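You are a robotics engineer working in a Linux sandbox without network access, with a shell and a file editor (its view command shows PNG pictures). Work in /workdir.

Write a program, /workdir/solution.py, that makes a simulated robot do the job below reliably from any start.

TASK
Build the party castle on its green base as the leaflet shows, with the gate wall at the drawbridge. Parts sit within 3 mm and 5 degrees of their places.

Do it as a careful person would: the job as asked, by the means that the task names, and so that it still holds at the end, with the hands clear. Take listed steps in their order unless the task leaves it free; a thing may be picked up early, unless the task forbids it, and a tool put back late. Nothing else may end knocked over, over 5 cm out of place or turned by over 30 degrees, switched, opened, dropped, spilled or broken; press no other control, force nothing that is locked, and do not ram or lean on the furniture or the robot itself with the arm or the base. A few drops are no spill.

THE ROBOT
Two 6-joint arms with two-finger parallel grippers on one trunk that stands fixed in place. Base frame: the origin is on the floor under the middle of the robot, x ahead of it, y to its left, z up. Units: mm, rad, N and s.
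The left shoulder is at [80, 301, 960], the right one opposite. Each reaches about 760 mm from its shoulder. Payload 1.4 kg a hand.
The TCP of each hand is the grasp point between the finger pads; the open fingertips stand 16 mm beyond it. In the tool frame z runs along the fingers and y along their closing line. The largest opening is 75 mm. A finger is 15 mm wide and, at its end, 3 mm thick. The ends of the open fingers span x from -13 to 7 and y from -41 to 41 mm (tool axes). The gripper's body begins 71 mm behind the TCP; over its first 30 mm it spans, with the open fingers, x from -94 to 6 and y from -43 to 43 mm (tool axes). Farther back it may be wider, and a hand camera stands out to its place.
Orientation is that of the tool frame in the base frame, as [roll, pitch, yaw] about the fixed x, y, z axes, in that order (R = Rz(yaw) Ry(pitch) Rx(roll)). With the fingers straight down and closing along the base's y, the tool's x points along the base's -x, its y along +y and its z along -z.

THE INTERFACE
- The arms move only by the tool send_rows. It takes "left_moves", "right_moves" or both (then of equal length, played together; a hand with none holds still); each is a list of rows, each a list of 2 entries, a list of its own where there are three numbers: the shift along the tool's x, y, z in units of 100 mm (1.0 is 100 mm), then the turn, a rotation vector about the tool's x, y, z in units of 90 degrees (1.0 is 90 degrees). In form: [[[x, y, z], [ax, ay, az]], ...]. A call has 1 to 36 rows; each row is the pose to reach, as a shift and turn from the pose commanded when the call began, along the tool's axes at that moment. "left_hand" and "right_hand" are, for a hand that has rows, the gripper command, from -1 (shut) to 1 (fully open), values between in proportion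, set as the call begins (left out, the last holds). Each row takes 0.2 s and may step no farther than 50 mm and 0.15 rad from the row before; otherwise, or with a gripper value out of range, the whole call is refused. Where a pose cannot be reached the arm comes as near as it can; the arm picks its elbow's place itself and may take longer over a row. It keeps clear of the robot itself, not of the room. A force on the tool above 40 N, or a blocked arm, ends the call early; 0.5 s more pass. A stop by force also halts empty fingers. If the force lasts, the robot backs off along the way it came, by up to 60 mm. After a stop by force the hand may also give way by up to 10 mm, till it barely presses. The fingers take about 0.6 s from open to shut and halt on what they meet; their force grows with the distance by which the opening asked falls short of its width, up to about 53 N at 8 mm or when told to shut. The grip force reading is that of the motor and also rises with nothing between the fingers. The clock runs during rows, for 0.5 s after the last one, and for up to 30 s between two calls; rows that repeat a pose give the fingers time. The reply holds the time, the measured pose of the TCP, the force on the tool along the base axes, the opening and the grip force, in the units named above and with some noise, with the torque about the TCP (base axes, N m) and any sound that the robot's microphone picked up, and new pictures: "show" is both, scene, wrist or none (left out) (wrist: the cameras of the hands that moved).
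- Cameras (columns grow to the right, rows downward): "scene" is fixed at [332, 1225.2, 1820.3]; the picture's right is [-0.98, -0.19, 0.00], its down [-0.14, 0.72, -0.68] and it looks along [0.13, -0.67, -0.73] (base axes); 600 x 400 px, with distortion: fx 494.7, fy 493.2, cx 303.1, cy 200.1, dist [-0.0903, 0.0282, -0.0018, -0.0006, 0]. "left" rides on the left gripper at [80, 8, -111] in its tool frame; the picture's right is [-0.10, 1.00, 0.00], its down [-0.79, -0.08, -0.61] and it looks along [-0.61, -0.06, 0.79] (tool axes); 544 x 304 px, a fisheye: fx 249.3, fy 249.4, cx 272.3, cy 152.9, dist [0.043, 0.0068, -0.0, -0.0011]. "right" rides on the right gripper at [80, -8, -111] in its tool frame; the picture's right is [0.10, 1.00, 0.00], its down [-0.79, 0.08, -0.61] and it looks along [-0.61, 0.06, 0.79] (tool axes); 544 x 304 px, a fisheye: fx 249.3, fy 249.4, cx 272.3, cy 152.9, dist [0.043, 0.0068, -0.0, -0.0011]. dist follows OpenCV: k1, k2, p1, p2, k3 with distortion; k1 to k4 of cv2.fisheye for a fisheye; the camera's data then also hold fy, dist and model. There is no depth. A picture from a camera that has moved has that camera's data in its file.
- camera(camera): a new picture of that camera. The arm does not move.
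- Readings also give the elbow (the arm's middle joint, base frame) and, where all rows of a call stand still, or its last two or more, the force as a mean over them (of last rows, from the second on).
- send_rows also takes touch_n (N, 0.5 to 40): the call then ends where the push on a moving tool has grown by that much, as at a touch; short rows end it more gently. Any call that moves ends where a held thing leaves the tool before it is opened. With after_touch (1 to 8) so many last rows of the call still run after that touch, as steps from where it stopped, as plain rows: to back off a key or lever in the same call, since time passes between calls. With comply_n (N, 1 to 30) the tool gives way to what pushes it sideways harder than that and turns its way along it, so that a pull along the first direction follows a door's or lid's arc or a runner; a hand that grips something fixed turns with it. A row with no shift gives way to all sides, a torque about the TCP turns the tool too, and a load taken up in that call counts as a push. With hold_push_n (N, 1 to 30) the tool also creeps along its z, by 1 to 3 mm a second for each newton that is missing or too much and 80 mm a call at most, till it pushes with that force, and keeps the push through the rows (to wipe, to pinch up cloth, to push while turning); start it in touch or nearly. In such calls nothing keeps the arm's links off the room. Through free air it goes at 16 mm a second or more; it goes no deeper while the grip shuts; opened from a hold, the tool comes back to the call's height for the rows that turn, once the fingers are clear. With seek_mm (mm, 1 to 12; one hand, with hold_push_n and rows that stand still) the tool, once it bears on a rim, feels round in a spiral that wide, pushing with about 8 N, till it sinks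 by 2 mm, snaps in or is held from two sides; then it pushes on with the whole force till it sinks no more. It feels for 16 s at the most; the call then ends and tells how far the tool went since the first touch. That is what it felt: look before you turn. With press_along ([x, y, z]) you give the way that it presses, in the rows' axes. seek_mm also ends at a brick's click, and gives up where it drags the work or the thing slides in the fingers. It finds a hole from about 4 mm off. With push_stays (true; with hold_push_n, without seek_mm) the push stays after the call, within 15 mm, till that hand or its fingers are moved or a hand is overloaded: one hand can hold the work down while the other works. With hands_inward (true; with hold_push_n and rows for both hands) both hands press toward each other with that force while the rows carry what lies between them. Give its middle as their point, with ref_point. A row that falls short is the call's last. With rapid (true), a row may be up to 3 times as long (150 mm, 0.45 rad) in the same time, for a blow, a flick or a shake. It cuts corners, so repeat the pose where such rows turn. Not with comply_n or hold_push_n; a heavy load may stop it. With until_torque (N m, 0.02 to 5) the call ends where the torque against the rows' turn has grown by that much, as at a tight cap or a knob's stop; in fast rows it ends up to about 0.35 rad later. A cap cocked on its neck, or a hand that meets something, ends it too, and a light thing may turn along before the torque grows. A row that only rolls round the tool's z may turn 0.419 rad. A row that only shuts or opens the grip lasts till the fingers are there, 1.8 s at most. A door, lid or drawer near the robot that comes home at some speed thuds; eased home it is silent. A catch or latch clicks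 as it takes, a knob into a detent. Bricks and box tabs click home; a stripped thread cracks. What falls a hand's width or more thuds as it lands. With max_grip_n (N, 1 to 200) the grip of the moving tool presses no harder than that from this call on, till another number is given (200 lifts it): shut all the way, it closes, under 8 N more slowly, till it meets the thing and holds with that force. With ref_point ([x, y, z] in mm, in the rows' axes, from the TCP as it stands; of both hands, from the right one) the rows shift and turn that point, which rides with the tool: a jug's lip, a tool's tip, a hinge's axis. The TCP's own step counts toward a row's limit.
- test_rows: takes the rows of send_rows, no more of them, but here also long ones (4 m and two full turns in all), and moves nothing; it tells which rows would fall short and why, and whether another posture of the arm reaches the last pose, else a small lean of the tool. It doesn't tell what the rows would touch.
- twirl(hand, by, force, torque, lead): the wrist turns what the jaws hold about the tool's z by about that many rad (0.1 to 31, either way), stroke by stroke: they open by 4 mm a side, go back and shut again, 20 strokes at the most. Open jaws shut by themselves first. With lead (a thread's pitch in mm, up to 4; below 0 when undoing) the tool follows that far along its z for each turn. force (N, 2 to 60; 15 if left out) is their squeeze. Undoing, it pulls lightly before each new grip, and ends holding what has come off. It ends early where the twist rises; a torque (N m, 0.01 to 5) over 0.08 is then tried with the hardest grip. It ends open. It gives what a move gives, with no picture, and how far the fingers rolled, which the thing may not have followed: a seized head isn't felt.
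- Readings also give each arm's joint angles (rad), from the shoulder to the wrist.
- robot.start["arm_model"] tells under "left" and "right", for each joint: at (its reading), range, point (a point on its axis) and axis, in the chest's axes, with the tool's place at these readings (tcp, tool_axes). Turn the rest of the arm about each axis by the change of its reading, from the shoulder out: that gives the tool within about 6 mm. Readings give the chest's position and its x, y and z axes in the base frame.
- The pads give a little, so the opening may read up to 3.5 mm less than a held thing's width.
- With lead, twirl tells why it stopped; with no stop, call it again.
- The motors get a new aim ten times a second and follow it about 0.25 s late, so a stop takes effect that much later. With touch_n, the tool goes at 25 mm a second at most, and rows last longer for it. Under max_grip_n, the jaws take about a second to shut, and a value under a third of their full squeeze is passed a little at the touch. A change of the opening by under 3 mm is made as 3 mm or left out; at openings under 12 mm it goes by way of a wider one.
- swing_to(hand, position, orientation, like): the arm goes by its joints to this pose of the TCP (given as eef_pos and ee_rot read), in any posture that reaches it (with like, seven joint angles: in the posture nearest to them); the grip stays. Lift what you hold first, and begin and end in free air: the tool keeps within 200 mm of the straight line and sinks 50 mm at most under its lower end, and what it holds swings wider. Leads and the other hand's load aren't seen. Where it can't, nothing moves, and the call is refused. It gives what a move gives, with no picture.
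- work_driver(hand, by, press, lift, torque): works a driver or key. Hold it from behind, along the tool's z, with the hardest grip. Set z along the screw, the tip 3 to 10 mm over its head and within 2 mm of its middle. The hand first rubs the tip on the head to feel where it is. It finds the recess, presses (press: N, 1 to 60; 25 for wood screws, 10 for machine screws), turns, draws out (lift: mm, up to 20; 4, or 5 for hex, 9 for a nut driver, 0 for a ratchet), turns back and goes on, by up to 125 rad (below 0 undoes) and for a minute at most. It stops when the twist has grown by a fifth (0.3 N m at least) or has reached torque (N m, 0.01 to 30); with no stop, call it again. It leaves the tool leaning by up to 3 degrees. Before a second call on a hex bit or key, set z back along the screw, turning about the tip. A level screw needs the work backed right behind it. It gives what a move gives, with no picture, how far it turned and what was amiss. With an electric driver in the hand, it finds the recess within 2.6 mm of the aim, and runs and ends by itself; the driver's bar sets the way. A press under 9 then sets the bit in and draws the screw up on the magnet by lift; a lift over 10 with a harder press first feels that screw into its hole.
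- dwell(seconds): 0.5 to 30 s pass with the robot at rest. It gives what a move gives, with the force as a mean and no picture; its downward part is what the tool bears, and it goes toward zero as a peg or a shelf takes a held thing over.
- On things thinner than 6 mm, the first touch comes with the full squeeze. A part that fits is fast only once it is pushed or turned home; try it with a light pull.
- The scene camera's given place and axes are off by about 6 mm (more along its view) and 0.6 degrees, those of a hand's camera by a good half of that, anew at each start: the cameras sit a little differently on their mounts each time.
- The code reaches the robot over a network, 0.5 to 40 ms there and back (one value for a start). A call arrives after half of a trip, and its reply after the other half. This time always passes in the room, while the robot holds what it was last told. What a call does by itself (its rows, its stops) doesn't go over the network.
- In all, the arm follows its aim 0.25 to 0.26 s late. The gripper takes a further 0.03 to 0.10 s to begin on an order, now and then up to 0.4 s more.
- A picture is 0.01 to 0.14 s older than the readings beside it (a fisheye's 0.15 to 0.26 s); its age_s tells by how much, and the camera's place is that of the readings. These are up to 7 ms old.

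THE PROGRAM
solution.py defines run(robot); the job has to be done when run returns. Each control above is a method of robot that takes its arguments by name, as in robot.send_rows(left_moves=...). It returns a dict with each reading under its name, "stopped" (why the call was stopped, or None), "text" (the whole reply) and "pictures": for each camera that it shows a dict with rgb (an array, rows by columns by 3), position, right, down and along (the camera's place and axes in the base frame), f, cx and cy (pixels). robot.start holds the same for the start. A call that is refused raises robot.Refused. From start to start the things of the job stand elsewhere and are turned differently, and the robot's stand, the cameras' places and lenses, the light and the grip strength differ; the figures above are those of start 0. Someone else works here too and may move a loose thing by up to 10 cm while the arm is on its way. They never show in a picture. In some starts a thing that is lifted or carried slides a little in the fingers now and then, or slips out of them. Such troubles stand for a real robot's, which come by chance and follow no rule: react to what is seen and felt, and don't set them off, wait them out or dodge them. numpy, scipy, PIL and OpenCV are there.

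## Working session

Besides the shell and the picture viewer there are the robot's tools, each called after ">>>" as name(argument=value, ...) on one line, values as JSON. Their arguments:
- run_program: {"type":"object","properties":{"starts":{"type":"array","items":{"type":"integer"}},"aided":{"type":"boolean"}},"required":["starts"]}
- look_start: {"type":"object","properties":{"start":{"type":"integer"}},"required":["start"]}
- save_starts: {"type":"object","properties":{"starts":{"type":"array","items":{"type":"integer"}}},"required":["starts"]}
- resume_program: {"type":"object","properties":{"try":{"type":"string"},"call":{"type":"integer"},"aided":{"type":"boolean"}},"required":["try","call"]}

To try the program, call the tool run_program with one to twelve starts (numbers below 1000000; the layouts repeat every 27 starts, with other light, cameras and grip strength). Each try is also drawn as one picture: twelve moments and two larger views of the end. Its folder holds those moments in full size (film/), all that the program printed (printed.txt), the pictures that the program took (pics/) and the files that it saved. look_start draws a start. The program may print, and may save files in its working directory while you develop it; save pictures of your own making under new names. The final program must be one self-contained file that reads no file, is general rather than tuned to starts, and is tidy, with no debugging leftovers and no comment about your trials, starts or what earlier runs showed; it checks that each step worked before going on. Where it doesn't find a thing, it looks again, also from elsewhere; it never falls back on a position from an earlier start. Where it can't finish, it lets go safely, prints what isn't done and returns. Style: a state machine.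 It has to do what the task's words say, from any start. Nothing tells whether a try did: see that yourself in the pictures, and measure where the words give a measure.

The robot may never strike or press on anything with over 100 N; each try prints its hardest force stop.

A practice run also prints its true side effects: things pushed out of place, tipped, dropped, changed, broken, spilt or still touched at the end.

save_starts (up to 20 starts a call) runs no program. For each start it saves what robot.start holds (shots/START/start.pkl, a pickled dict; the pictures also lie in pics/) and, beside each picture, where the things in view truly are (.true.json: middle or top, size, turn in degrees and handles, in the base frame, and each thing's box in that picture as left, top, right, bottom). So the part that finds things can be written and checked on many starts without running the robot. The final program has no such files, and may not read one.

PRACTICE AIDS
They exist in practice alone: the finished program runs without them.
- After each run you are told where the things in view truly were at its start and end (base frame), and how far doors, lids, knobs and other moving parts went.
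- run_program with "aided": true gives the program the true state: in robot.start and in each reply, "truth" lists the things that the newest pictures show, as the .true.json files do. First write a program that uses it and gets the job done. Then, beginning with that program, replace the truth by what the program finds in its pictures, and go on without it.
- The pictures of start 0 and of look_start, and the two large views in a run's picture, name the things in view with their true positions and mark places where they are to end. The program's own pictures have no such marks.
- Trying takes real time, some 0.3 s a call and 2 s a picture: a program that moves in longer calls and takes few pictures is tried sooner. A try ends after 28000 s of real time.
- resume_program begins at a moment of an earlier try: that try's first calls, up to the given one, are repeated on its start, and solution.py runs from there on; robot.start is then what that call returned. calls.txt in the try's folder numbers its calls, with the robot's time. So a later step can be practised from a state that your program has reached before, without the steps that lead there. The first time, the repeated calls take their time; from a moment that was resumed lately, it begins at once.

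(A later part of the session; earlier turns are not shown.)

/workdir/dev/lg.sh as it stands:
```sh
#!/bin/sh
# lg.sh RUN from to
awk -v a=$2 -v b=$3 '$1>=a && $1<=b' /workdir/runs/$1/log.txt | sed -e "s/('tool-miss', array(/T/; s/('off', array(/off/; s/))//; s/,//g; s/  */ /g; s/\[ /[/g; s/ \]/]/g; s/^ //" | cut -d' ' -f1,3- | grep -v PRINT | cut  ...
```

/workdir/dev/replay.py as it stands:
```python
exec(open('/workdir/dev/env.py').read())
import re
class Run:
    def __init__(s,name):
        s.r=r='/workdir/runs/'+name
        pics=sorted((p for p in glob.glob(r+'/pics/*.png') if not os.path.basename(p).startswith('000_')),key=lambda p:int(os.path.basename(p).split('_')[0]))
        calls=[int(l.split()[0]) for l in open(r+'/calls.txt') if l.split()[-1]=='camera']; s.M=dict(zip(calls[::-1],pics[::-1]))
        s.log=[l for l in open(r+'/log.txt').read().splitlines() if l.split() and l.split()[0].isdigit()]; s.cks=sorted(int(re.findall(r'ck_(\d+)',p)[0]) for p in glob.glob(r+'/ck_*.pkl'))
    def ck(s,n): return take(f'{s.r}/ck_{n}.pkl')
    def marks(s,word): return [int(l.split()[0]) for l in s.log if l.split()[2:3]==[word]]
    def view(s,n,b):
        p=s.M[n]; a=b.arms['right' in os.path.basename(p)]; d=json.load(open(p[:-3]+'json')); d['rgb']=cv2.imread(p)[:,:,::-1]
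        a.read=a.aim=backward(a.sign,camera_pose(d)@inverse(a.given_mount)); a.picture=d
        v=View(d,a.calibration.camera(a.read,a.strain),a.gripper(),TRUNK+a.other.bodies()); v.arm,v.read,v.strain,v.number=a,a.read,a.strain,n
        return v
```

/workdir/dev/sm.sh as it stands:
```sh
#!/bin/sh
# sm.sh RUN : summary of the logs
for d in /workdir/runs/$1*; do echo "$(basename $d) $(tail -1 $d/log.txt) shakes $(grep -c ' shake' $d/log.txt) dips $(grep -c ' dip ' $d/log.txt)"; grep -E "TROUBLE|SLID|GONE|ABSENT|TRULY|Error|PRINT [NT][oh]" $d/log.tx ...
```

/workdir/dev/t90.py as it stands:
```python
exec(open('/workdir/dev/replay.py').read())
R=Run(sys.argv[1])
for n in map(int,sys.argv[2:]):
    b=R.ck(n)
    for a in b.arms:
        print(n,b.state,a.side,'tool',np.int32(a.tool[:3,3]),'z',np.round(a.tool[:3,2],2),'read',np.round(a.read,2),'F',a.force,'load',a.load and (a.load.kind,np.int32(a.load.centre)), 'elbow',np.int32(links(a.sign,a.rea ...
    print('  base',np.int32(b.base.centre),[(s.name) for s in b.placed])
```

>>> run_program(starts=[274,275,277,281,282,283,286,288,289,291,292,293], aided=true)

```text
start 274: the program ran to its end; ended at 1635 s after 1036 calls; force stops 0; side effects: none; picture: runs/058_start274/film.png
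truly, at the start (base frame, mm): castle base middle [500.0, 50.0, 739.0], turned -90.0 degrees; castle tower middle [575.0, 619.0, 785.0], turned -45.0 degrees; castle wall middle [503.0, -216.0, 770.0], turned -93.0 degrees; tower roof middle [406.0, 455.0, 766.0], turned 14.0 degrees; castle flag middle [387.0, 263.0, 769.0], turned -90.0 degrees; castle tower middle [485.0, 365.0, 794.0], turned -94.0 degrees; castle wall middle [379.0, -208.0, 770.0], turned -93.0 degrees; tower roof middle [371.0, -309.0, 766.0], turned -118.0 degrees; castle flag middle [449.0, 263.0, 769.0], turned -90.0 degrees; castle tower middle [547.0, 536.0, 785.0], turned 173.0 degrees; castle wall middle [565.0, -219.0, 770.0], turned -93.0 degrees; tower roof middle [667.0, -401.0, 757.0], turned 125.0 degrees; castle flag middle [511.0, 263.0, 769.0], turned -90.0 degrees; castle tower middle [584.0, 356.0, 794.0], turned 78.0 degrees; gate wall middle [441.0, -212.0, 778.0], turned -93.0 degrees; tower roof middle [329.0, 357.0, 764.0], turned 171.0 degrees
truly, at the end (base frame, mm): castle base middle [500.0, 50.0, 739.0], turned -90.0 degrees; castle tower middle [575.0, -20.0, 795.0], turned -89.0 degrees; castle wall middle [574.0, 49.0, 779.0], turned -90.0 degrees; tower roof middle [575.0, 119.0, 867.0], turned -60.0 degrees; castle flag middle [575.0, -37.0, 904.0], turned -91.0 degrees; castle tower middle [435.0, -20.0, 795.0], turned -180.0 degrees; castle wall middle [504.0, 120.0, 779.0], turned 0.0 degrees; tower roof middle [434.0, 120.0, 867.0], turned -33.0 degrees; castle flag middle [435.0, -36.0, 904.0], turned -88.0 degrees; castle tower middle [575.0, 120.0, 795.0], turned 180.0 degrees; castle wall middle [504.0, -20.0, 779.0], turned -180.0 degrees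; tower roof middle [575.0, -20.0, 867.0], turned 163.0 degrees; castle flag middle [434.0, 103.0, 904.0], turned -90.0 degrees; castle tower middle [435.0, 120.0, 795.0], turned 0.0 degrees; gate wall middle [434.0, 50.0, 787.0], turned -90.0 degrees; tower roof middle [434.0, -19.0, 867.0], turned -141.0 degrees
16 placed

start 275: the program ran to its end; ended at 1496 s after 923 calls; force stops 0; side effects: none; picture: runs/058_start275/film.png
truly, at the start (base frame, mm): castle base middle [500.0, 50.0, 739.0], turned -90.0 degrees; castle tower middle [597.0, 359.0, 794.0], turned 127.0 degrees; castle wall middle [501.0, -186.0, 770.0], turned -78.0 degrees; tower roof middle [377.0, 525.0, 761.0], turned -91.0 degrees; castle flag middle [387.0, 263.0, 769.0], turned -90.0 degrees; castle tower middle [443.0, 357.0, 794.0], turned 7.0 degrees; castle wall middle [380.0, -212.0, 770.0], turned -78.0 degrees; tower roof middle [336.0, -333.0, 762.0], turned -35.0 degrees; castle flag middle [449.0, 263.0, 769.0], turned -90.0 degrees; castle tower middle [662.0, 504.0, 785.0], turned -7.0 degrees; castle wall middle [562.0, -172.0, 770.0], turned -78.0 degrees; tower roof middle [486.0, -365.0, 766.0], turned -103.0 degrees; castle flag middle [511.0, 263.0, 769.0], turned -90.0 degrees; castle tower middle [533.0, 598.0, 785.0], turned 107.0 degrees; gate wall middle [441.0, -199.0, 778.0], turned -78.0 degrees; tower roof middle [343.0, 198.0, 757.0], turned -172.0 degrees
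truly, at the end (base frame, mm): castle base middle [500.0, 50.0, 739.0], turned -90.0 degrees; castle tower middle [575.0, 120.0, 795.0], turned 90.0 degrees; castle wall middle [504.0, 120.0, 779.0], turned 180.0 degrees; tower roof middle [575.0, 120.0, 867.0], turned 173.0 degrees; castle flag middle [574.0, -37.0, 904.0], turned -89.0 degrees; castle tower middle [435.0, 120.0, 795.0], turned -90.0 degrees; castle wall middle [575.0, 50.0, 779.0], turned -90.0 degrees; tower roof middle [574.0, -20.0, 867.0], turned -76.0 degrees; castle flag middle [435.0, -36.0, 904.0], turned -89.0 degrees; castle tower middle [575.0, -20.0, 795.0], turned 0.0 degrees; castle wall middle [504.0, -19.0, 779.0], turned 180.0 degrees; tower roof middle [434.0, 120.0, 867.0], turned 30.0 degrees; castle flag middle [434.0, 103.0, 904.0], turned -90.0 degrees; castle tower middle [435.0, -20.0, 795.0], turned 90.0 degrees; gate wall middle [435.0, 50.0, 787.0], turned -90.0 degrees; tower roof middle [435.0, -19.0, 867.0], turned 47.0 degrees
16 placed

start 277: the program ran to its end; ended at 1402 s after 871 calls; force stops 0; side effects: none; picture: runs/058_start277/film.png
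truly, at the start (base frame, mm): castle base middle [489.0, 43.0, 739.0], turned -130.0 degrees; castle tower middle [569.0, 388.0, 794.0], turned -88.0 degrees; castle wall middle [522.0, -220.0, 770.0], turned -95.0 degrees; tower roof middle [590.0, 589.0, 757.0], turned -94.0 degrees; castle flag middle [387.0, 263.0, 769.0], turned -90.0 degrees; castle tower middle [485.0, 365.0, 794.0], turned -94.0 degrees; castle wall middle [399.0, -209.0, 770.0], turned -95.0 degrees; tower roof middle [420.0, -346.0, 766.0], turned -95.0 degrees; castle flag middle [449.0, 263.0, 769.0], turned -90.0 degrees; castle tower middle [456.0, 602.0, 785.0], turned 8.0 degrees; castle wall middle [584.0, -225.0, 770.0], turned -95.0 degrees; tower roof middle [530.0, -389.0, 766.0], turned -68.0 degrees; castle flag middle [511.0, 263.0, 769.0], turned -90.0 degrees; castle tower middle [678.0, 523.0, 785.0], turned -163.0 degrees; gate wall middle [461.0, -214.0, 778.0], turned -95.0 degrees; tower roof middle [325.0, 339.0, 763.0], turned -145.0 degrees
truly, at the end (base frame, mm): castle base middle [489.0, 43.0, 739.0], turned -130.0 degrees; castle tower middle [394.0, 30.0, 795.0], turned 140.0 degrees; castle wall middle [447.0, -14.0, 779.0], turned 140.0 degrees; tower roof middle [591.0, 49.0, 867.0], turned -140.0 degrees; castle flag middle [580.0, 35.0, 904.0], turned -130.0 degrees; castle tower middle [484.0, 138.0, 795.0], turned -130.0 degrees; castle wall middle [537.0, 94.0, 779.0], turned -40.0 degrees; tower roof middle [502.0, -59.0, 867.0], turned 45.0 degrees; castle flag middle [490.0, -72.0, 904.0], turned -132.0 degrees; castle tower middle [502.0, -59.0, 795.0], turned -39.0 degrees; castle wall middle [547.0, -4.0, 779.0], turned -130.0 degrees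; tower roof middle [483.0, 138.0, 867.0], turned 72.0 degrees; castle flag middle [383.0, 18.0, 904.0], turned -131.0 degrees; castle tower middle [591.0, 48.0, 795.0], turned 140.0 degrees; gate wall middle [438.0, 84.0, 787.0], turned -129.0 degrees; tower roof middle [394.0, 31.0, 867.0], turned 179.0 degrees
16 placed

start 281: the program ran to its end; ended at 1543 s after 940 calls; force stops 0; side effects: none; picture: runs/058_start281/film.png
truly, at the start (base frame, mm): castle base middle [451.0, 47.0, 739.0], turned 78.0 degrees; castle tower middle [378.0, 547.0, 785.0], turned -123.0 degrees; castle wall middle [502.0, -186.0, 770.0], turned -85.0 degrees; tower roof middle [679.0, 384.0, 757.0], turned 59.0 degrees; castle flag middle [387.0, 263.0, 769.0], turned -90.0 degrees; castle tower middle [481.0, 400.0, 794.0], turned 89.0 degrees; castle wall middle [378.0, -197.0, 770.0], turned -85.0 degrees; tower roof middle [342.0, -303.0, 766.0], turned -172.0 degrees; castle flag middle [449.0, 263.0, 769.0], turned -90.0 degrees; castle tower middle [527.0, 569.0, 785.0], turned -13.0 degrees; castle wall middle [564.0, -180.0, 770.0], turned -85.0 degrees; tower roof middle [346.0, -421.0, 757.0], turned -168.0 degrees; castle flag middle [511.0, 263.0, 769.0], turned -90.0 degrees; castle tower middle [678.0, 501.0, 785.0], turned -35.0 degrees; gate wall middle [440.0, -191.0, 778.0], turned -85.0 degrees; tower roof middle [323.0, 387.0, 763.0], turned -131.0 degrees
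truly, at the end (base frame, mm): castle base middle [451.0, 47.0, 739.0], turned 78.0 degrees; castle tower middle [499.0, -36.0, 795.0], turned 167.0 degrees; castle wall middle [430.0, -21.0, 779.0], turned 167.0 degrees; tower roof middle [529.0, 101.0, 867.0], turned -28.0 degrees; castle flag middle [533.0, 118.0, 904.0], turned 78.0 degrees; castle tower middle [363.0, -5.0, 795.0], turned -102.0 degrees; castle wall middle [460.0, 116.0, 779.0], turned -12.0 degrees; tower roof middle [499.0, -36.0, 867.0], turned 161.0 degrees; castle flag middle [396.0, 148.0, 905.0], turned 78.0 degrees; castle tower middle [529.0, 101.0, 795.0], turned -12.0 degrees; castle wall middle [378.0, 63.0, 779.0], turned -102.0 degrees; tower roof middle [393.0, 132.0, 867.0], turned -111.0 degrees; castle flag middle [366.0, 12.0, 904.0], turned 78.0 degrees; castle tower middle [393.0, 131.0, 795.0], turned -103.0 degrees; gate wall middle [514.0, 33.0, 787.0], turned -102.0 degrees; tower roof middle [362.0, -5.0, 867.0], turned 134.0 degrees
16 placed

start 282: the program ran to its end; ended at 1472 s after 877 calls; force stops 0; side effects: none; picture: runs/058_start282/film.png
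truly, at the start (base frame, mm): castle base middle [365.0, 21.0, 739.0], turned 73.0 degrees; castle tower middle [401.0, 442.0, 794.0], turned -77.0 degrees; castle wall middle [403.0, -243.0, 770.0], turned -90.0 degrees; tower roof middle [398.0, 589.0, 757.0], turned 30.0 degrees; castle flag middle [287.0, 213.0, 769.0], turned -90.0 degrees; castle tower middle [422.0, 315.0, 794.0], turned -15.0 degrees; castle wall middle [279.0, -242.0, 770.0], turned -90.0 degrees; tower roof middle [245.0, -346.0, 766.0], turned -111.0 degrees; castle flag middle [349.0, 213.0, 769.0], turned -90.0 degrees; castle tower middle [518.0, 520.0, 752.0], turned 155.0 degrees; castle wall middle [465.0, -243.0, 770.0], turned -90.0 degrees; tower roof middle [448.0, -481.0, 757.0], turned 36.0 degrees; castle flag middle [411.0, 213.0, 769.0], turned -90.0 degrees; castle tower middle [578.0, 388.0, 785.0], turned 113.0 degrees; gate wall middle [341.0, -243.0, 778.0], turned -90.0 degrees; tower roof middle [217.0, 366.0, 762.0], turned -107.0 degrees
truly, at the end (base frame, mm): castle base middle [365.0, 21.0, 739.0], turned 73.0 degrees; castle tower middle [447.0, 70.0, 795.0], turned 164.0 degrees; castle wall middle [293.0, 43.0, 779.0], turned -107.0 degrees; tower roof middle [272.0, -23.0, 867.0], turned -145.0 degrees; castle flag middle [451.0, 87.0, 904.0], turned 75.0 degrees; castle tower middle [407.0, -65.0, 795.0], turned 163.0 degrees; castle wall middle [380.0, 90.0, 779.0], turned 163.0 degrees; tower roof middle [406.0, -65.0, 867.0], turned 174.0 degrees; castle flag middle [317.0, 127.0, 905.0], turned 73.0 degrees; castle tower middle [273.0, -24.0, 795.0], turned -17.0 degrees; castle wall middle [339.0, -44.0, 779.0], turned 163.0 degrees; tower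 roof middle [313.0, 111.0, 867.0], turned 94.0 degrees; castle flag middle [411.0, -48.0, 904.0], turned 73.0 degrees; castle tower middle [313.0, 110.0, 795.0], turned -17.0 degrees; gate wall middle [427.0, 2.0, 787.0], turned -107.0 degrees; tower roof middle [447.0, 71.0, 867.0], turned -29.0 degrees
16 placed

start 283: the program ran to its end; ended at 1205 s after 749 calls; force stops 0; side effects: none; picture: runs/058_start283/film.png
truly, at the start (base frame, mm): castle base middle [372.0, 20.0, 739.0], turned -169.0 degrees; castle tower middle [493.0, 575.0, 785.0], turned -7.0 degrees; castle wall middle [408.0, -252.0, 770.0], turned -88.0 degrees; tower roof middle [576.0, 344.0, 757.0], turned 178.0 degrees; castle flag middle [288.0, 208.0, 769.0], turned -89.0 degrees; castle tower middle [454.0, 300.0, 794.0], turned -156.0 degrees; castle wall middle [284.0, -256.0, 770.0], turned -88.0 degrees; tower roof middle [221.0, -247.0, 763.0], turned -24.0 degrees; castle flag middle [350.0, 209.0, 769.0], turned -89.0 degrees; castle tower middle [516.0, 427.0, 794.0], turned -148.0 degrees; castle wall middle [470.0, -249.0, 770.0], turned -88.0 degrees; tower roof middle [430.0, -419.0, 766.0], turned -175.0 degrees; castle flag middle [412.0, 210.0, 769.0], turned -89.0 degrees; castle tower middle [368.0, 574.0, 785.0], turned -5.0 degrees; gate wall middle [346.0, -254.0, 778.0], turned -88.0 degrees; tower roof middle [251.0, 316.0, 766.0], turned 113.0 degrees
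truly, at the end (base frame, mm): castle base middle [372.0, 20.0, 739.0], turned -169.0 degrees; castle tower middle [317.0, -67.0, 795.0], turned -79.0 degrees; castle wall middle [385.0, -54.0, 779.0], turned -169.0 degrees; tower roof middle [454.0, -41.0, 867.0], turned 95.0 degrees; castle flag middle [438.0, -44.0, 904.0], turned -169.0 degrees; castle tower middle [428.0, 97.0, 795.0], turned 101.0 degrees; castle wall middle [441.0, 29.0, 779.0], turned -79.0 degrees; tower roof middle [316.0, -67.0, 867.0], turned -138.0 degrees; castle flag middle [274.0, 68.0, 904.0], turned -170.0 degrees; castle tower middle [291.0, 71.0, 795.0], turned 101.0 degrees; castle wall middle [304.0, 1.0, 779.0], turned 101.0 degrees; tower roof middle [428.0, 97.0, 867.0], turned -176.0 degrees; castle flag middle [411.0, 93.0, 904.0], turned -168.0 degrees; castle tower middle [455.0, -41.0, 795.0], turned -169.0 degrees; gate wall middle [359.0, 84.0, 787.0], turned -169.0 degrees; tower roof middle [290.0, 71.0, 867.0], turned 103.0 degrees
16 placed

start 286: the program ran to its end; ended at 1635 s after 987 calls; force stops 0; side effects: none; picture: runs/058_start286/film.png
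truly, at the start (base frame, mm): castle base middle [361.0, -2.0, 739.0], turned 74.0 degrees; castle tower middle [381.0, 535.0, 785.0], turned 135.0 degrees; castle wall middle [420.0, -267.0, 770.0], turned -92.0 degrees; tower roof middle [573.0, 378.0, 757.0], turned -111.0 degrees; castle flag middle [287.0, 213.0, 769.0], turned -90.0 degrees; castle tower middle [434.0, 323.0, 794.0], turned 70.0 degrees; castle wall middle [296.0, -262.0, 770.0], turned -92.0 degrees; tower roof middle [323.0, -398.0, 766.0], turned -92.0 degrees; castle flag middle [349.0, 213.0, 769.0], turned -90.0 degrees; castle tower middle [505.0, 526.0, 785.0], turned -180.0 degrees; castle wall middle [482.0, -270.0, 770.0], turned -92.0 degrees; tower roof middle [454.0, -440.0, 766.0], turned -97.0 degrees; castle flag middle [411.0, 213.0, 769.0], turned -90.0 degrees; castle tower middle [386.0, 402.0, 794.0], turned -95.0 degrees; gate wall middle [358.0, -264.0, 778.0], turned -92.0 degrees; tower roof middle [245.0, 383.0, 766.0], turned -78.0 degrees
truly, at the end (base frame, mm): castle base middle [361.0, -2.0, 739.0], turned 74.0 degrees; castle tower middle [308.0, 86.0, 795.0], turned -17.0 degrees; castle wall middle [374.0, 67.0, 779.0], turned 164.0 degrees; tower roof middle [443.0, 48.0, 867.0], turned -137.0 degrees; castle flag middle [448.0, 64.0, 904.0], turned 74.0 degrees; castle tower middle [443.0, 47.0, 795.0], turned -17.0 degrees; castle wall middle [336.0, -67.0, 779.0], turned 164.0 degrees; tower roof middle [405.0, -87.0, 867.0], turned 8.0 degrees; castle flag middle [313.0, 103.0, 904.0], turned 74.0 degrees; castle tower middle [269.0, -48.0, 795.0], turned -16.0 degrees; castle wall middle [288.0, 19.0, 779.0], turned -106.0 degrees; tower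 roof middle [308.0, 87.0, 867.0], turned 17.0 degrees; castle flag middle [409.0, -71.0, 904.0], turned 74.0 degrees; castle tower middle [404.0, -87.0, 795.0], turned 74.0 degrees; gate wall middle [423.0, -20.0, 787.0], turned -106.0 degrees; tower roof middle [269.0, -47.0, 867.0], turned -124.0 degrees
16 placed

start 288: the program ran to its end; ended at 1427 s after 906 calls; force stops 0; side effects: none; picture: runs/058_start288/film.png
truly, at the start (base frame, mm): castle base middle [481.0, 93.0, 739.0], turned -2.0 degrees; castle tower middle [742.0, 303.0, 785.0], turned -3.0 degrees; castle wall middle [569.0, -184.0, 770.0], turned -88.0 degrees; tower roof middle [639.0, 356.0, 766.0], turned -109.0 degrees; castle flag middle [426.0, 271.0, 769.0], turned -92.0 degrees; castle tower middle [527.0, 371.0, 794.0], turned -96.0 degrees; castle wall middle [445.0, -189.0, 770.0], turned -88.0 degrees; tower roof middle [374.0, -102.0, 762.0], turned 91.0 degrees; castle flag middle [488.0, 270.0, 769.0], turned -92.0 degrees; castle tower middle [651.0, 583.0, 752.0], turned 169.0 degrees; castle wall middle [631.0, -181.0, 770.0], turned -88.0 degrees; tower roof middle [520.0, -432.0, 757.0], turned -31.0 degrees; castle flag middle [550.0, 268.0, 769.0], turned -92.0 degrees; castle tower middle [724.0, 443.0, 785.0], turned -72.0 degrees; gate wall middle [507.0, -186.0, 778.0], turned -88.0 degrees; tower roof middle [475.0, 448.0, 766.0], turned 132.0 degrees
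truly, at the end (base frame, mm): castle base middle [481.0, 93.0, 739.0], turned -2.0 degrees; castle tower middle [547.0, 25.0, 795.0], turned -2.0 degrees; castle wall middle [551.0, 94.0, 779.0], turned -93.0 degrees; tower roof middle [547.0, 25.0, 867.0], turned -136.0 degrees; castle flag middle [571.0, 164.0, 904.0], turned -4.0 degrees; castle tower middle [408.0, 30.0, 795.0], turned 178.0 degrees; castle wall middle [483.0, 167.0, 779.0], turned -2.0 degrees; tower roof middle [554.0, 165.0, 867.0], turned 111.0 degrees; castle flag middle [424.0, 30.0, 904.0], turned -3.0 degrees; castle tower middle [414.0, 170.0, 795.0], turned 88.0 degrees; castle wall middle [411.0, 101.0, 779.0], turned -92.0 degrees; tower roof middle [407.0, 30.0, 867.0], turned 129.0 degrees; castle flag middle [430.0, 169.0, 904.0], turned -4.0 degrees; castle tower middle [554.0, 165.0, 795.0], turned -91.0 degrees; gate wall middle [477.0, 28.0, 787.0], turned 178.0 degrees; tower roof middle [413.0, 170.0, 867.0], turned 87.0 degrees
16 placed

start 289: the program ran to its end; ended at 1428 s after 885 calls; force stops 0; side effects: none; picture: runs/058_start289/film.png
truly, at the start (base frame, mm): castle base middle [452.0, 17.0, 739.0], turned 82.0 degrees; castle tower middle [484.0, 552.0, 785.0], turned -136.0 degrees; castle wall middle [501.0, -212.0, 770.0], turned -87.0 degrees; tower roof middle [646.0, 542.0, 757.0], turned 89.0 degrees; castle flag middle [387.0, 263.0, 769.0], turned -90.0 degrees; castle tower middle [462.0, 357.0, 794.0], turned -149.0 degrees; castle wall middle [377.0, -218.0, 770.0], turned -87.0 degrees; tower roof middle [336.0, -328.0, 766.0], turned 29.0 degrees; castle flag middle [449.0, 263.0, 769.0], turned -90.0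 degrees; castle tower middle [397.0, 562.0, 785.0], turned 140.0 degrees; castle wall middle [563.0, -209.0, 770.0], turned -87.0 degrees; tower roof middle [524.0, -414.0, 763.0], turned 131.0 degrees; castle flag middle [511.0, 263.0, 769.0], turned -90.0 degrees; castle tower middle [612.0, 372.0, 794.0], turned 78.0 degrees; gate wall middle [439.0, -215.0, 778.0], turned -87.0 degrees; tower roof middle [325.0, 202.0, 757.0], turned 102.0 degrees
truly, at the end (base frame, mm): castle base middle [452.0, 17.0, 739.0], turned 82.0 degrees; castle tower middle [388.0, 97.0, 795.0], turned 81.0 degrees; castle wall middle [377.0, 28.0, 779.0], turned -99.0 degrees; tower roof middle [525.0, 77.0, 867.0], turned 0.0 degrees; castle flag middle [509.0, -45.0, 904.0], turned 83.0 degrees; castle tower middle [367.0, -41.0, 795.0], turned 82.0 degrees; castle wall middle [436.0, -51.0, 779.0], turned 172.0 degrees; tower roof middle [387.0, 97.0, 867.0], turned 97.0 degrees; castle flag middle [389.0, 114.0, 904.0], turned 82.0 degrees; castle tower middle [526.0, 77.0, 795.0], turned 172.0 degrees; castle wall middle [456.0, 87.0, 779.0], turned 171.0 degrees; tower roof middle [506.0, -62.0, 867.0], turned -177.0 degrees; castle flag middle [529.0, 94.0, 904.0], turned 80.0 degrees; castle tower middle [506.0, -62.0, 795.0], turned 81.0 degrees; gate wall middle [516.0, 8.0, 787.0], turned -98.0 degrees; tower roof middle [367.0, -41.0, 867.0], turned 26.0 degrees
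16 placed

start 291: the program ran to its end; ended at 1588 s after 988 calls; force stops 1, the hardest at 40 N; side effects: none; picture: runs/058_start291/film.png
truly, at the start (base frame, mm): castle base middle [450.0, 100.0, 739.0], turned -90.0 degrees; castle tower middle [404.0, 633.0, 752.0], turned 0.0 degrees; castle wall middle [461.0, -155.0, 770.0], turned -90.0 degrees; tower roof middle [297.0, 604.0, 757.0], turned -94.0 degrees; castle flag middle [337.0, 313.0, 769.0], turned -90.0 degrees; castle tower middle [353.0, 443.0, 794.0], turned 10.0 degrees; castle wall middle [337.0, -155.0, 770.0], turned -90.0 degrees; tower roof middle [342.0, -266.0, 766.0], turned 118.0 degrees; castle flag middle [399.0, 313.0, 769.0], turned -90.0 degrees; castle tower middle [565.0, 451.0, 794.0], turned 64.0 degrees; castle wall middle [523.0, -155.0, 770.0], turned -90.0 degrees; tower roof middle [595.0, -356.0, 761.0], turned 0.0 degrees; castle flag middle [461.0, 313.0, 769.0], turned -90.0 degrees; castle tower middle [592.0, 609.0, 785.0], turned -57.0 degrees; gate wall middle [399.0, -155.0, 778.0], turned -90.0 degrees; tower roof middle [289.0, 218.0, 757.0], turned 106.0 degrees
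truly, at the end (base frame, mm): castle base middle [450.0, 100.0, 739.0], turned -90.0 degrees; castle tower middle [385.0, 30.0, 795.0], turned -89.0 degrees; castle wall middle [524.0, 100.0, 779.0], turned -90.0 degrees; tower roof middle [525.0, 170.0, 867.0], turned 141.0 degrees; castle flag middle [384.0, 153.0, 904.0], turned -89.0 degrees; castle tower middle [385.0, 170.0, 795.0], turned -90.0 degrees; castle wall middle [454.0, 170.0, 779.0], turned 0.0 degrees; tower roof middle [524.0, 31.0, 867.0], turned 151.0 degrees; castle flag middle [385.0, 13.0, 904.0], turned -90.0 degrees; castle tower middle [525.0, 30.0, 795.0], turned 0.0 degrees; castle wall middle [454.0, 31.0, 779.0], turned -180.0 degrees; tower roof middle [384.0, 170.0, 867.0], turned 90.0 degrees; castle flag middle [525.0, 153.0, 904.0], turned -92.0 degrees; castle tower middle [525.0, 170.0, 795.0], turned 179.0 degrees; gate wall middle [385.0, 100.0, 787.0], turned -89.0 degrees; tower roof middle [385.0, 30.0, 867.0], turned 128.0 degrees
16 placed

start 292: the program ran to its end; ended at 1451 s after 907 calls; force stops 0; side effects: none; picture: runs/058_start292/film.png
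truly, at the start (base frame, mm): castle base middle [500.0, 100.0, 739.0], turned -90.0 degrees; castle tower middle [533.0, 607.0, 785.0], turned 137.0 degrees; castle wall middle [507.0, -141.0, 770.0], turned -87.0 degrees; tower roof middle [439.0, 630.0, 757.0], turned -82.0 degrees; castle flag middle [387.0, 313.0, 769.0], turned -90.0 degrees; castle tower middle [485.0, 415.0, 794.0], turned -94.0 degrees; castle wall middle [383.0, -148.0, 770.0], turned -87.0 degrees; tower roof middle [360.0, -281.0, 766.0], turned 177.0 degrees; castle flag middle [449.0, 313.0, 769.0], turned -90.0 degrees; castle tower middle [667.0, 524.0, 785.0], turned 79.0 degrees; castle wall middle [569.0, -137.0, 770.0], turned -87.0 degrees; tower roof middle [612.0, -374.0, 757.0], turned 166.0 degrees; castle flag middle [511.0, 313.0, 769.0], turned -90.0 degrees; castle tower middle [662.0, 428.0, 785.0], turned 139.0 degrees; gate wall middle [445.0, -144.0, 778.0], turned -87.0 degrees; tower roof middle [337.0, 222.0, 757.0], turned 69.0 degrees
truly, at the end (base frame, mm): castle base middle [500.0, 100.0, 739.0], turned -90.0 degrees; castle tower middle [575.0, 30.0, 795.0], turned 90.0 degrees; castle wall middle [576.0, 100.0, 779.0], turned -90.0 degrees; tower roof middle [574.0, 170.0, 867.0], turned -164.0 degrees; castle flag middle [434.0, 153.0, 904.0], turned -91.0 degrees; castle tower middle [575.0, 170.0, 795.0], turned -89.0 degrees; castle wall middle [504.0, 170.0, 779.0], turned 0.0 degrees; tower roof middle [575.0, 30.0, 867.0], turned 145.0 degrees; castle flag middle [434.0, 14.0, 904.0], turned -90.0 degrees; castle tower middle [435.0, 170.0, 795.0], turned 90.0 degrees; castle wall middle [504.0, 30.0, 779.0], turned -180.0 degrees; tower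 roof middle [434.0, 170.0, 867.0], turned -87.0 degrees; castle flag middle [574.0, 154.0, 904.0], turned -90.0 degrees; castle tower middle [435.0, 30.0, 795.0], turned 180.0 degrees; gate wall middle [435.0, 100.0, 787.0], turned -90.0 degrees; tower roof middle [434.0, 31.0, 867.0], turned 104.0 degrees
16 placed

start 293: the program ran to its end; ended at 1515 s after 925 calls; force stops 0; side effects: none; picture: runs/058_start293/film.png
truly, at the start (base frame, mm): castle base middle [427.0, 34.0, 739.0], turned -67.0 degrees; castle tower middle [414.0, 454.0, 794.0], turned -34.0 degrees; castle wall middle [461.0, -205.0, 770.0], turned -90.0 degrees; tower roof middle [482.0, 598.0, 757.0], turned 142.0 degrees; castle flag middle [337.0, 263.0, 769.0], turned -90.0 degrees; castle tower middle [471.0, 342.0, 794.0], turned -30.0 degrees; castle wall middle [337.0, -205.0, 770.0], turned -90.0 degrees; tower roof middle [347.0, -325.0, 766.0], turned -52.0 degrees; castle flag middle [399.0, 263.0, 769.0], turned -90.0 degrees; castle tower middle [566.0, 384.0, 794.0], turned 52.0 degrees; castle wall middle [523.0, -205.0, 770.0], turned -90.0 degrees; tower roof middle [632.0, -382.0, 757.0], turned 60.0 degrees; castle flag middle [461.0, 263.0, 769.0], turned -90.0 degrees; castle tower middle [370.0, 590.0, 785.0], turned -4.0 degrees; gate wall middle [399.0, -205.0, 778.0], turned -90.0 degrees; tower roof middle [348.0, 335.0, 766.0], turned -118.0 degrees
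truly, at the end (base frame, mm): castle base middle [427.0, 34.0, 739.0], turned -67.0 degrees; castle tower middle [524.0, -1.0, 795.0], turned -157.0 degrees; castle wall middle [458.0, -28.0, 779.0], turned -157.0 degrees; tower roof middle [467.0, 128.0, 867.0], turned 46.0 degrees; castle flag middle [401.0, -71.0, 904.0], turned -67.0 degrees; castle tower middle [340.0, 72.0, 795.0], turned -157.0 degrees; castle wall middle [496.0, 64.0, 779.0], turned -66.0 degrees; tower roof middle [339.0, 72.0, 867.0], turned -30.0 degrees; castle flag middle [346.0, 56.0, 904.0], turned -67.0 degrees; castle tower middle [468.0, 128.0, 795.0], turned -67.0 degrees; castle wall middle [403.0, 100.0, 779.0], turned -157.0 degrees; tower roof middle [525.0, -1.0, 867.0], turned 116.0 degrees; castle flag middle [532.0, -16.0, 904.0], turned -66.0 degrees; castle tower middle [395.0, -56.0, 795.0], turned 23.0 degrees; gate wall middle [366.0, 9.0, 787.0], turned -67.0 degrees; tower roof middle [394.0, -56.0, 867.0], turned 103.0 degrees
16 placed
```

```bash
cd /workdir && dev/sm.sh 058 140 8
```

```text
058_start274 1036   1635 END placed 16 troubles 0 cpu 165 shakes 55 dips 21
 176 345 TRULY MOVED castle flag [573. 263. 769.]
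058_start275  923   1496 END placed 16 troubles 0 cpu 147 shakes 54 dips 16
 423 695 TRULY MOVED castle wall [575. 50. 779.]
 758 1185 SLID [ 1.9 -0.4 -17.5 3.2 0. 0.7] 59:60/26:35 3.9 true [-4 3 14] L7 Y2
058_start277  871   1402 END placed 16 troubles 0 cpu 142 shakes 38 dips 16
 338 568 SLID [-2.3 -2.7 -3.7 1.4 -1.1 0.4] 35:39/96:99 5.5 true [ 2 -1 0] L2 Y-0
058_start281  940   1543 END placed 16 troubles 0 cpu 160 shakes 59 dips 16
058_start282  877   1472 END placed 16 troubles 0 cpu 171 shakes 39 dips 16
 120 265 SLID [-0.8 -1.3 -7.9 -1. 0.4 -0.2] 222:222/269:281 43.7 true [15 4 0] L1 Y-0
 272 485 SLID [ -0.7 -0.9 -24.1 -2.6 -1.1 -0.6] 144:175 43.6 true [12 3 1] L90 Y24
 523 881 TRULY MOVED tower roof [ 533. -478. 757.]
 551 938 SLID [-1.4 0.9 -5. 3.6 0.1 -0.2] 74:74/34:36 51.4 true [14 2 -1] L3
058_start283  749   1205 END placed 16 troubles 0 cpu 152 shakes 32 dips 16
058_start286  987   1635 END placed 16 troubles 3 cpu 206 shakes 64 dips 20
 242 436 TROUBLE stopped in row 5 (left hand): the held thing left the tool; the commanded pose is now the measured one 
 250 450 TRULY MOVED castle tower [491. 597. 752.]
 282 522 TROUBLE the fingers stop at 46.7 mm on the tower 
 303 555 SLID [-2.6 -1.5 4.9 -1. 1.4 -1. ] 193:200 44.1 true [ 6 -2 0] L90 Y2
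 846 1381 TROUBLE the front left flag doesn't go in 
058_start288  906   1427 END placed 16 troubles 0 cpu 151 shakes 45 dips 18
 402 649 TRULY MOVED castle wall [551. 94. 779.]
 737 1132 SLID [ 4.9 -0.4 -1.9 -0.3 1.8 0.1] 45:46/88:95 4.1 true [-2 2 -1] L2 Y-1
058_start289  885   1428 END placed 16 troubles 0 cpu 158 shakes 55 dips 16
058_start291  988   1588 END placed 16 troubles 2 cpu 175 shakes 54 dips 19
 165 325 SLID [ 12.9 0.2 -14.8 0. -8.6 0. ] 93:230/45:179 43.3 true [ 3 3 -29] L18 Y2
 170 332 SLID [ 3.4 0.8 -29.2 0.6 4.2 0.6] 106:212/92:328 43.3 true [ 2 3 -15] L19 Y1
 170 332 TROUBLE the tower doesn't sit in the fingers as it should 
 178 345 SLID [ 21.3 -0.3 -12.3 -0.5 -18.2 0.3] 94:238/44:179 43.3 true [ 4 2 -29] L19 Y1
 183 350 SLID [ -5.2 1.3 -40.9 1.1 19.6 1.8] 196:200/274:314 43.3 true [-5 2 0] L19 Y-1
 270 469 SLID [-3.9 0.3 6.8 -0.5 1.1 -1.1] 175:201 43.9 true [-7 2 3] L90 Y2
 459 755 SLID [ -0.2 -0.5 -12.7 0.4 0. 0.2] 48:48/113:118 5.5 true [-6 1 0] L1 Y0
 570 912 TRULY MOVED tower roof [311. 694. 757.]
058_start292  907   1451 END placed 16 troubles 0 cpu 140 shakes 47 dips 16
 423 686 TRULY MOVED castle wall [576. 100. 779.]
058_start293  925   1515 END placed 16 troubles 0 cpu 166 shakes 47 dips 16
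 762 1173 SLID [ 2.8 -6.1 -1.4 1.2 0. 0.5] 46:47/88:90 4.0 true [-127 -57 -53] L4 Y-1
```

```bash
cd /workdir && grep -E "TROUBLE" runs/058_start291/log.txt | cut -c1-200; dev/lg.sh 058_start291 152 215 150 | head -70; echo; grep -h -E "held thing left|slipped out|not held as" runs/0*_start*/log.txt | grep TROUBLE | awk '{print $1}' | tr '\n' ' '
```

```text
 170    332   TROUBLE the tower doesn't sit in the fingers as it should 
 620    993   TROUBLE stopped in row 5 (left hand): the force on the tool passed its limit at 40 N (the readings are from after the stop); the commanded pose is now the measured one 
155 trim F [-1.9 0.4 2.4]
156 grip 0 -> 43.7 F [1.6 1.5 3.6]
158 grip 0 -> 43.7 F [-0.8 -0.7 -4.2] sag 8.3
159 hold [0.1 -0.6 -0.4 -0.4 -0.5 0.2] 211:223 43.7 true [-6 1 2] L1 Y0
159 CHOOSE
159 CARRY
160 POST_OBSERVER
163 LINE_UP
165 SLID [12.9 0.2 -14.8 0. -8.6 0.] 93:230/45:179 43.3 true [3 3 -29] L18 Y2
165 castle base 137:156/206:246 [-0.6 0.3 -0.1] part 97:216/45:181 cam 1.1 0.9 true [1 3 -28] L18 Y2
165 POST_OBSERVER
168 LINE_UP
170 SLID [3.4 0.8 -29.2 0.6 4.2 0.6] 106:212/92:328 43.3 true [2 3 -15] L19 Y1
170 castle base 137:143/317:365 [-0.5 0.1 0.] part 106:209/82:327 cam 1.1 0.3 true [1 3 -15] L19 Y2
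170 TROUBLE the tower doesn't sit in the fingers as it should 
170 RECOVER
172 CHOOSE
172 CARRY
173 POST_OBSERVER
176 LINE_UP
178 SLID [21.3 -0.3 -12.3 -0.5 -18.2 0.3] 94:238/44:179 43.3 true [4 2 -29] L19 Y1
178 castle base 144:164/257:326 [0.1 0.2 0.2] part 95:229/38:180 cam 0.6 1.3 true [4 2 -29] L19 Y1
178 POST_OBSERVER
181 LINE_UP
183 SLID [-5.2 1.3 -40.9 1.1 19.6 1.8] 196:200/274:314 43.3 true [-5 2 0] L19 Y-1
183 castle base 129:129/161:162 [0.1 -0.1 0.2] part 189:197/272:315 cam 0.8 1.2 off [-2.9 -0.9 7.1 15.2 14.7 89.8] true [-6 2 0] L19 Y0
184 shake_to F [-1.1 0.6 1.3]
186 castle base 145:145/160:163 [0.1 0.1 0.] part 191:197/306:337 cam 0.8 1.0 true [-6 1 0] L1 Y0
186 miss [-5.31 -0.95 -0.03 0.22 -0.27] h 9.9 hold [17. 0.5 34.8 -0.8 18.7 -1.3]
187 shake [4 5]
189 castle base 144:144/169:174 [0.1 0. 0.] part 189:197/291:337 cam 0.8 1.4 true [-7 1 -1] L2 Y-0
189 miss [-1.77 0.57 0.19 -0.32 0.02] h 11.6 hold [17.1 0.5 34.8 -0.8 18.8 -1.2]
190 shake [4 6]
192 castle base 142:142/175:176 [0.1 -0. 0.] part 188:197/288:333 cam 1.1 1.6 true [-7 1 0] L2 Y0
192 miss [-0.78 0.79 0.48 -0.41 -0.47] h 12.0 hold [17.3 0.4 34.8 -0.8 18.8 -1.2]
193 shake [5 6]
195 castle base 147:148/172:176 [-0. -0.1 -0.] part 188:197/287:333 cam 1.0 1.6 true [-7 1 0] L2 Y-0
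195 miss [-0.15 0.12 -0.23 -0.54 0.88] h 11.9 hold [17.4 0.5 34.7 -0.8 18.8 -1.2]
196 dip F [-3.9 2.6 2.7]
198 castle base 139:148/142:157 [0.2 0.2 -0.1] part 169:185/259:304 cam 0.6 1.5 off [0.6 -0.2 5.8 -0.6 -0.5 90.9] true [-7 1 0] L1 Y-0
198 PUSH_HOME
201 castle base 141:151/136:154 [0. 0.3 -0.1] part 160:173/235:288 cam 0.5 1.5 off [0.6 -0. -0. -0. 0.1 89.9] true [-7 1 0] L0 Y0
202 grip 62.0 -> 62.3 F [0.1 -0.8 0.4]
203 CHECK_PLACE
205 castle base 104:104/153:169 [-0.1 -0.2 0.] part 205:209/261:304 cam 1.2 1.1 off [0.2 0.3 0.3 0. -0.3 0.4] true [-6 1 0] L0 Y-0
205 CHOOSE
205 -> back left tower [599 608 785] left pinch [0. 0. 72.] tilt 38 in part 38 skew 0 open 70.0 rest None cpu 2
205 APPROACH
210 GRASP
210 confirm tower True [-0.4 -0.2 -1.8 0.2 -0.1 0.5] 285:360 T[-106.3 45.9 165.2 11.1 14.7 -1.2] true [-7 1 2] L0 Y0
212 confirm tower True [-0.8 0.1 -0.7 -0.1 0.1 0.] 286:359/214:230 T[-15.6 -11.2 52.7 0.6 0.7 -0.4] true [-7 0 2] L0 Y0
214 confirm tower True [-0.5 0.3 0.1 -0.1 0.1 -0.] 287:359/213:229/209:218 T[-5.5 -2.5 22.3 0. -0.1 0.2] true [-6 0 2] L0 Y0

211 617 435 451 809 201 536 576 442 478 485 362 388 414 436 173 304 200 203 242 
```

```bash
cd /workdir && dev/lg.sh 058_start291 596 626 150 | tail -24; python3 dev/t90.py 058_start291 620 | head -2; for f in runs/0[3-9]*_start*/log.txt; do awk -v f=$(basename $(dirname $f)) '/  -> /{k=$4" "$5" "$6; n++} /TROUBLE/&&/held thing left|slipped out|not held as/{print f,$1,n,k}' $f; done
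```

```text
598 shake_to F [-6.1 2.6 -1.8]
600 castle base 24:31/51:67 [0.5 -0.2 -0.1] part 77:82/62:72 cam 1.6 1.3 true [-6 1 -1] L1
600 miss [-0.18 0.55 0.14 0.08 0.15] h 13.8 hold [-0.2 -0. -0.5 -0. -3.5 -0.]
601 dip F [-5.8 2.2 0.3]
603 castle base 27:34/49:67 [0.2 -0. -0.1] part 77:84/59:72 cam 1.0 0.7 off [-0.6 0.3 5.8 0.9 0.5 90.3] true [-6 1 -1] L1
603 PUSH_HOME
606 castle base 28:36/54:68 [-0.1 0.2 -0.] part 77:83/54:63 cam 1.3 0.5 off [-0.1 0.2 1.1 -1.1 -0.9 89.8] true [-7 2 -1] L1
607 grip 72.0 -> 71.8 F [0.1 -0.2 -0.1]
608 CHECK_PLACE
610 castle base 26:31/53:68 [0.3 -0.5 0.] part 90:92/87:93 cam 2.1 0.9 off [-0.3 0.2 0.7 -0.2 0.3 0.2] true [-7 2 -1] L0
610 CHOOSE
610 -> front right roof [294 216 757] left pinch [0. 0. 10.99] tilt 45 in part 45 skew 0 open 75.0 rest None cpu 0
610 APPROACH
615 GRASP
615 confirm blue roof True [1.1 -1.9 -2.5 0.2 0.2 -0.] 82:93 T[52.4 105.3 183.7 21.3 -13.2 4.1] true [-6 3 3] L0
617 confirm blue roof True [1.5 -0.3 1.7 -0. -0.1 -0.] 83:93/70:82 T[-11.9 23.3 46.9 0.9 0.5 0.6] true [-8 4 1] L0
619 confirm blue roof True [-0.6 0.6 -0.5 -0.2 0.1 -0.] 81:93/70:84/57:60 T[-4.3 5.8 17.1 0.2 0.7 0.] true [-7 3 1] L0
620 TROUBLE stopped in row 5 (left hand): the force on the tool passed its limit at 40 N (the readings are from after the stop); the commanded pose is
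620 RECOVER
622 CHOOSE
622 -> front right roof [296 215 755] left pinch [0. 0. 8.5] tilt 0 in part 0 skew 0 open 75.0 rest None cpu 0
622 APPROACH
626 GRASP
626 confirm blue roof True [-2.1 0.6 -1.3 -0. -0.3 0.] 48:48 T[52.3 -63. 200.9 -10.7 -13.4 -7.7] true [-5 2 3] L0
620 recover left tool [283 222 747] z [ 0.26 -0.65 -0.72] read [ 0.02  0.3   2.83 -0.34  0.9  -1.01] F [-2.   0.6  3.4] load None elbow [ 158  298 1212]
620 recover right tool [ 240 -389 1028] z [ 0.12 -0.05 -0.99] read [-0.43 -0.16  1.78  1.46  1.57 -0.02] F [-0.3  0.  -0.5] load None elbow [  38 -290 1220]
034_start141 435 8 left wall [
034_start152 451 9 right wall [621
034_start153 809 17 back right flag
038_start173 201 3 back left tower
039_start194 536 10 back right roof
039_start194 576 11 back right roof
044_start152 442 1 right wall [621
044_start152 478 2 right wall [620
050_start152 485  
051_start152 362  
051_start152 388  
051_start152 414  
051_start152 436  
053_start206 173 2 front right tower
053_start207 304 6 back left tower
053_start222 200 3 front right tower
057_start251 203 3 back right tower
058_start286 242 4 back left tower
```

```bash
cd /workdir && dev/lg.sh 058_start286 826 856 150 | head -40
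```

```text
827 castle base 0:0/9:19 [0.3 -0. 0.] part 54:61/49:75 cam 2.1 1.9 true [5 0 -1] L2 Y1
827 miss [4.14 -4.5 -0.42 -0.29 -0.46] h 15.0 hold [-2.4 -0.4 -1.3 -0.9 -1.2 -2.]
828 shake [4 6]
830 castle base 4:4/8:20 [-0.4 0.2 0.2] part 51:60/50:75 cam 1.8 1.7 off [-5.2 4.6 21.2 1.2 1.2 -1.4] true [4 -1 0] L2 Y0
830 miss [-5.26 4.61 1.2 1.25 -1.36] h 0.2 hold [-2.2 -0.1 -1.2 -1.1 -0.8 -1.8]
831 shake [4 6]
833 castle base 0:0/5:19 [-0.2 -0.1 -0.1] part 60:63/67:74 cam 1.6 1.8 off [2.7 -1.4 21.9 2.1 -1.2 -2.1] true [5 -1 -1] L4 Y1
833 miss [2.61 -1.28 2.13 -1.16 -2.13] h 0.9 hold [-0.6 -0.3 -1.6 -0.8 1.5 -1.4]
834 shake [1 4 5 6]
836 castle base 0:0/6:20 [0. 0.6 0.] part 59:62/58:73 cam 2.0 1.6 true [3 0 -1] L2 Y0
836 miss [3.31 -4.48 1.6 -0.08 -1.25] h 22.1 hold [-0.4 -0.3 -1.5 -0.9 2.2 -1.5]
837 shake [1 4 5 6]
839 castle base 0:0/5:19 [-0.3 0.1 0.1] part 59:61/56:75 cam 2.3 1.4 off [-2. 2.9 23.1 2.1 1.7 -1.5] true [4 -1 0] L3 Y1
839 miss [-2.18 3.05 2.23 1.84 -1.54] h 2.1 hold [-0.4 -0.2 -1.2 -1. 2.7 -1.5]
840 shake [4 6]
842 castle base 0:0/6:19 [0.4 -0.7 -0.2] part 54:61/69:104 cam 11.6 1.5 true [7 -3 11] L1 Y1
842 miss [3.01 -2.34 1.98 1.1 -0.45] h 10.1 hold [-0.5 -0.3 -1.5 -0.7 3.2 -1.3]
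843 shake [1 4 5 6]
845 castle base 0:0/5:19 [-0.1 0.1 -0.] part 57:61/54:76 cam 1.5 1.5 true [4 -1 0] L2 Y1
845 miss [-3.34 1.52 1.38 2.09 -2.01] h 9.5 hold [-0.4 -0.2 -1. -1. 2.3 -1.1]
846 shake [4 5]
846 TROUBLE the front left flag doesn't go in 
846 RECOVER
848 CHOOSE
848 CARRY
849 POST_OBSERVER
852 LINE_UP
854 castle base 0:0/48:57 [-0.4 0.4 0.1] part 55:60/55:55 cam 1.2 0.5 true [4 -3 -2] L0 Y1
855 shake_to F [-6.8 5.1 -2.8]
```

```bash
cd /workdir && dev/lg.sh 058_start286 765 826 110 | grep -E "miss|shake|->|dip" | cut -c1-75 | paste - - | cut -c1-150; for f in runs/05[3-9]*_start*/log.txt; do awk -v f=$(basename $(dirname $f)) '/ sag /{n++} /TROUBLE/&&/held thing left|slipped out|not held as/{print f,$1,n}' $f; done; for f in runs/05[3-9]*_start*/log.txt; do awk '/LINE_UP/{n=0} / shake/{n++} /PUSH_HOME|doesn.t go in/{print n}' $f; done | sort -n | uniq -c | tr '\n' ';' | sed 's/  */ /g'
```

```text
769 shake_to F [-5.5 3.6 -1.9]	771 miss [1.17 -0.87 0.32 -0.26 -0.38] h 13.5 hold [-2. -0.3 -0.5 -1.1 -1.1
772 shake [5 6]	774 miss [-2.47 1.81 0.22 1.03 0.83] h 11.0 hold [-2.8 -0.3 -0.8 -1.1 -2. -
775 shake [4 6]	777 miss [1.12 -0.79 -0.35 -0.05 0.11] h 11.2 hold [-2.6 -0.2 -0.7 -1.2 -1.
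778 shake [5 6]	780 miss [-0.69 0.87 0.44 0.35 1.4] h 9.3 hold [-2.4 -0.2 -0.4 -1.3 -1.4 -1
781 shake [5 6]	783 miss [-1.01 0.74 0.1 0.72 0.62] h 7.4 hold [-2.5 -0.3 -0.6 -1.1 -1.8 -2
784 shake [5 6]	786 miss [2.32 -1.94 -0.37 -0.48 -0.81] h 13.1 hold [-2.2 -0.2 -1.1 -1.1 -1
787 shake [4 6]	789 miss [-4.29 3.54 0.56 0.76 -0.54] h 4.9 hold [-2.2 -0.2 -0.6 -1.2 -1.7 
790 shake [4 6]	792 miss [-0.42 0.52 -0.39 -0.02 -1.33] h 2.3 hold [-2.5 -0.1 -0.5 -1.1 -1.
793 dip F [6.9 -5.6 8.8]	796 shake_to F [-2. 2.5 -1.7]
798 miss [4.42 -0.17 0.78 -0.47 0.26] h 11.3 hold [-2. -0.3 -0.7 -1.1 -1.2 	799 shake [4 5]
801 miss [-3.71 3.88 1.16 1.18 0.06] h 4.9 hold [-2.2 -0.2 -0.4 -1.2 -1.4 -	802 shake [4 6]
804 miss [-0.38 0.13 0.05 0.66 0.19] h 10.2 hold [-2.6 -0.2 -0.8 -1.1 -1.9 	806 dip F [-7.7 7.1 0.]
809 shake_to F [-6. 5.6 -1.6]	811 miss [4.11 -0. 0.68 -0.92 -0.27] h 10.8 hold [-2.1 -0.1 -0.9 -1.2 -1.4 
812 shake [4 5]	814 miss [-2.36 2.64 1.85 0.57 -0.66] h 6.7 hold [-2.8 -0.3 -1.9 -0.9 -0.6 
815 shake [4 6]	817 miss [-0.68 -0.25 0.96 0.24 -0.02] h 15.3 hold [-2.2 -0.2 -1.1 -1. -0.9
819 dip F [-6.1 5.8 2.]	822 shake_to F [-6.1 5.3 -2.2]
824 miss [3.77 -1.48 0.55 -0.05 0.43] h 13.8 hold [-2. -0.4 -1.3 -0.9 -0.8 	825 shake [4 5 6]
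053_start206 173 2
053_start207 304 6
053_start222 200 3
057_start251 203 3
058_start286 242 4
 6 0; 45 1; 224 2; 152 3; 75 4; 36 5; 19 6; 18 7; 8 8; 5 9; 4 10; 2 11; 3 12; 2 13; 2 15; 1 16; 1 22; 2 23;
```

```bash
cd /workdir && dev/lg.sh 058_start275 748 790 135 | head -40;  python3 dev/ov.py 058_start275 757 758 -s 1.4 -n 2
```

```text
749 castle base 0:0/17:28 [-0.4 -0.1 0.1] part 56:63/52:76 cam 0.6 1.3 true [-2 1 -4] L9 Y3
749 miss [0.4 -2.23 -1.92 -0.06 -0.39] h 13.7 hold [-2.3 0.1 -1.5 -1.7 4.6 -1.2]
750 shake [5 6]
752 castle base 0:0/18:27 [-0.3 0. -0.] part 54:63/52:75 cam 1.2 1.3 true [-2 2 -4] L10 Y3
752 miss [1.21 -0.02 -1.18 -0.96 0.57] h 15.8 hold [-2.6 0.1 -1.1 -1.6 4.4 -1.1]
753 shake [6]
755 castle base 0:0/17:26 [-0.3 0.1 0.] part 51:61/52:73 cam 1.2 1.1 true [-2 1 -4] L9 Y3
755 miss [0.46 0.28 -1.47 -0.34 0.08] h 16.4 hold [-2.5 0.1 -1.5 -1.5 4.8 -1.1]
756 dip F [-10.1 -0.7 -0.6]
758 SLID [1.9 -0.4 -17.5 3.2 0. 0.7] 59:60/26:35 3.9 true [-4 3 14] L7 Y2
758 castle base 0:0/16:26 [0. -0.1 -0.] part 60:60/31:35 cam 0.7 1.0 off [2.3 0.7 -3.5 0.5 -5.8 1.] true [-4 2 14] L7 Y2
758 PUSH_HOME
761 castle base 0:0/17:26 [-0.2 0.1 0.] part 53:55/28:32 cam 1.2 1.2 off [2.8 1.1 -9.2 0.6 -5.3 0.4] true [-4 2 16] L7 Y1
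762 grip 23.0 -> 23.0 F [8. 0.7 -1.1]
763 CHECK_PLACE
765 castle base 0:0/16:26 [0.1 0.1 0.] part 75:85/76:93 cam 0.8 1.1 off [0.2 0.6 0.4 0.4 0.8 -10.3] true [-4 3 -1] L4 Y-1
765 CHOOSE
765 -> back left flag [578 257 770] left pinch [2. 0. 50.] tilt 42 in part 45 skew 16 open 41.0 rest None cpu 0
765 APPROACH
770 GRASP
770 confirm flag True [1.6 1.2 0.2 1. -1.2 1.2] 68:83 T[10.6 109.1 126.7 17.5 -11.4 -6.6] true [-146 -156 134] L4 Y1
772 confirm flag True [-0.2 -1.1 0.6 -3. 0.4 -0.6] 71:88/65:88 T[-6. 17.2 48.1 4.1 -0.4 0.2] true [-146 -156 132] L4 Y2
774 confirm flag True [0.4 1.1 -2.1 2. 0.6 0.7] 59:76/66:86/72:86 T[-3.2 11.3 19.2 -1.5 -0.2 -0.4] true [-147 -156 135] L4 Y1
776 confirm flag True [-0.4 0.9 0.7 1.3 -0.3 0.6] 72:89/67:89/70:86/80:86 T[1.4 -0.2 3.1 -1.7 -0.3 -0.7] true [-146 -156 135] L4 Y0
782 trim F [1.7 0.9 1.8]
783 grip 0 -> 3.9 F [-3.7 -0.4 1.7]
785 grip 0 -> 3.9 F [5.9 0.6 -1.3] sag -1.7
785 CHOOSE
785 CARRY
786 POST_OBSERVER
789 LINE_UP
```

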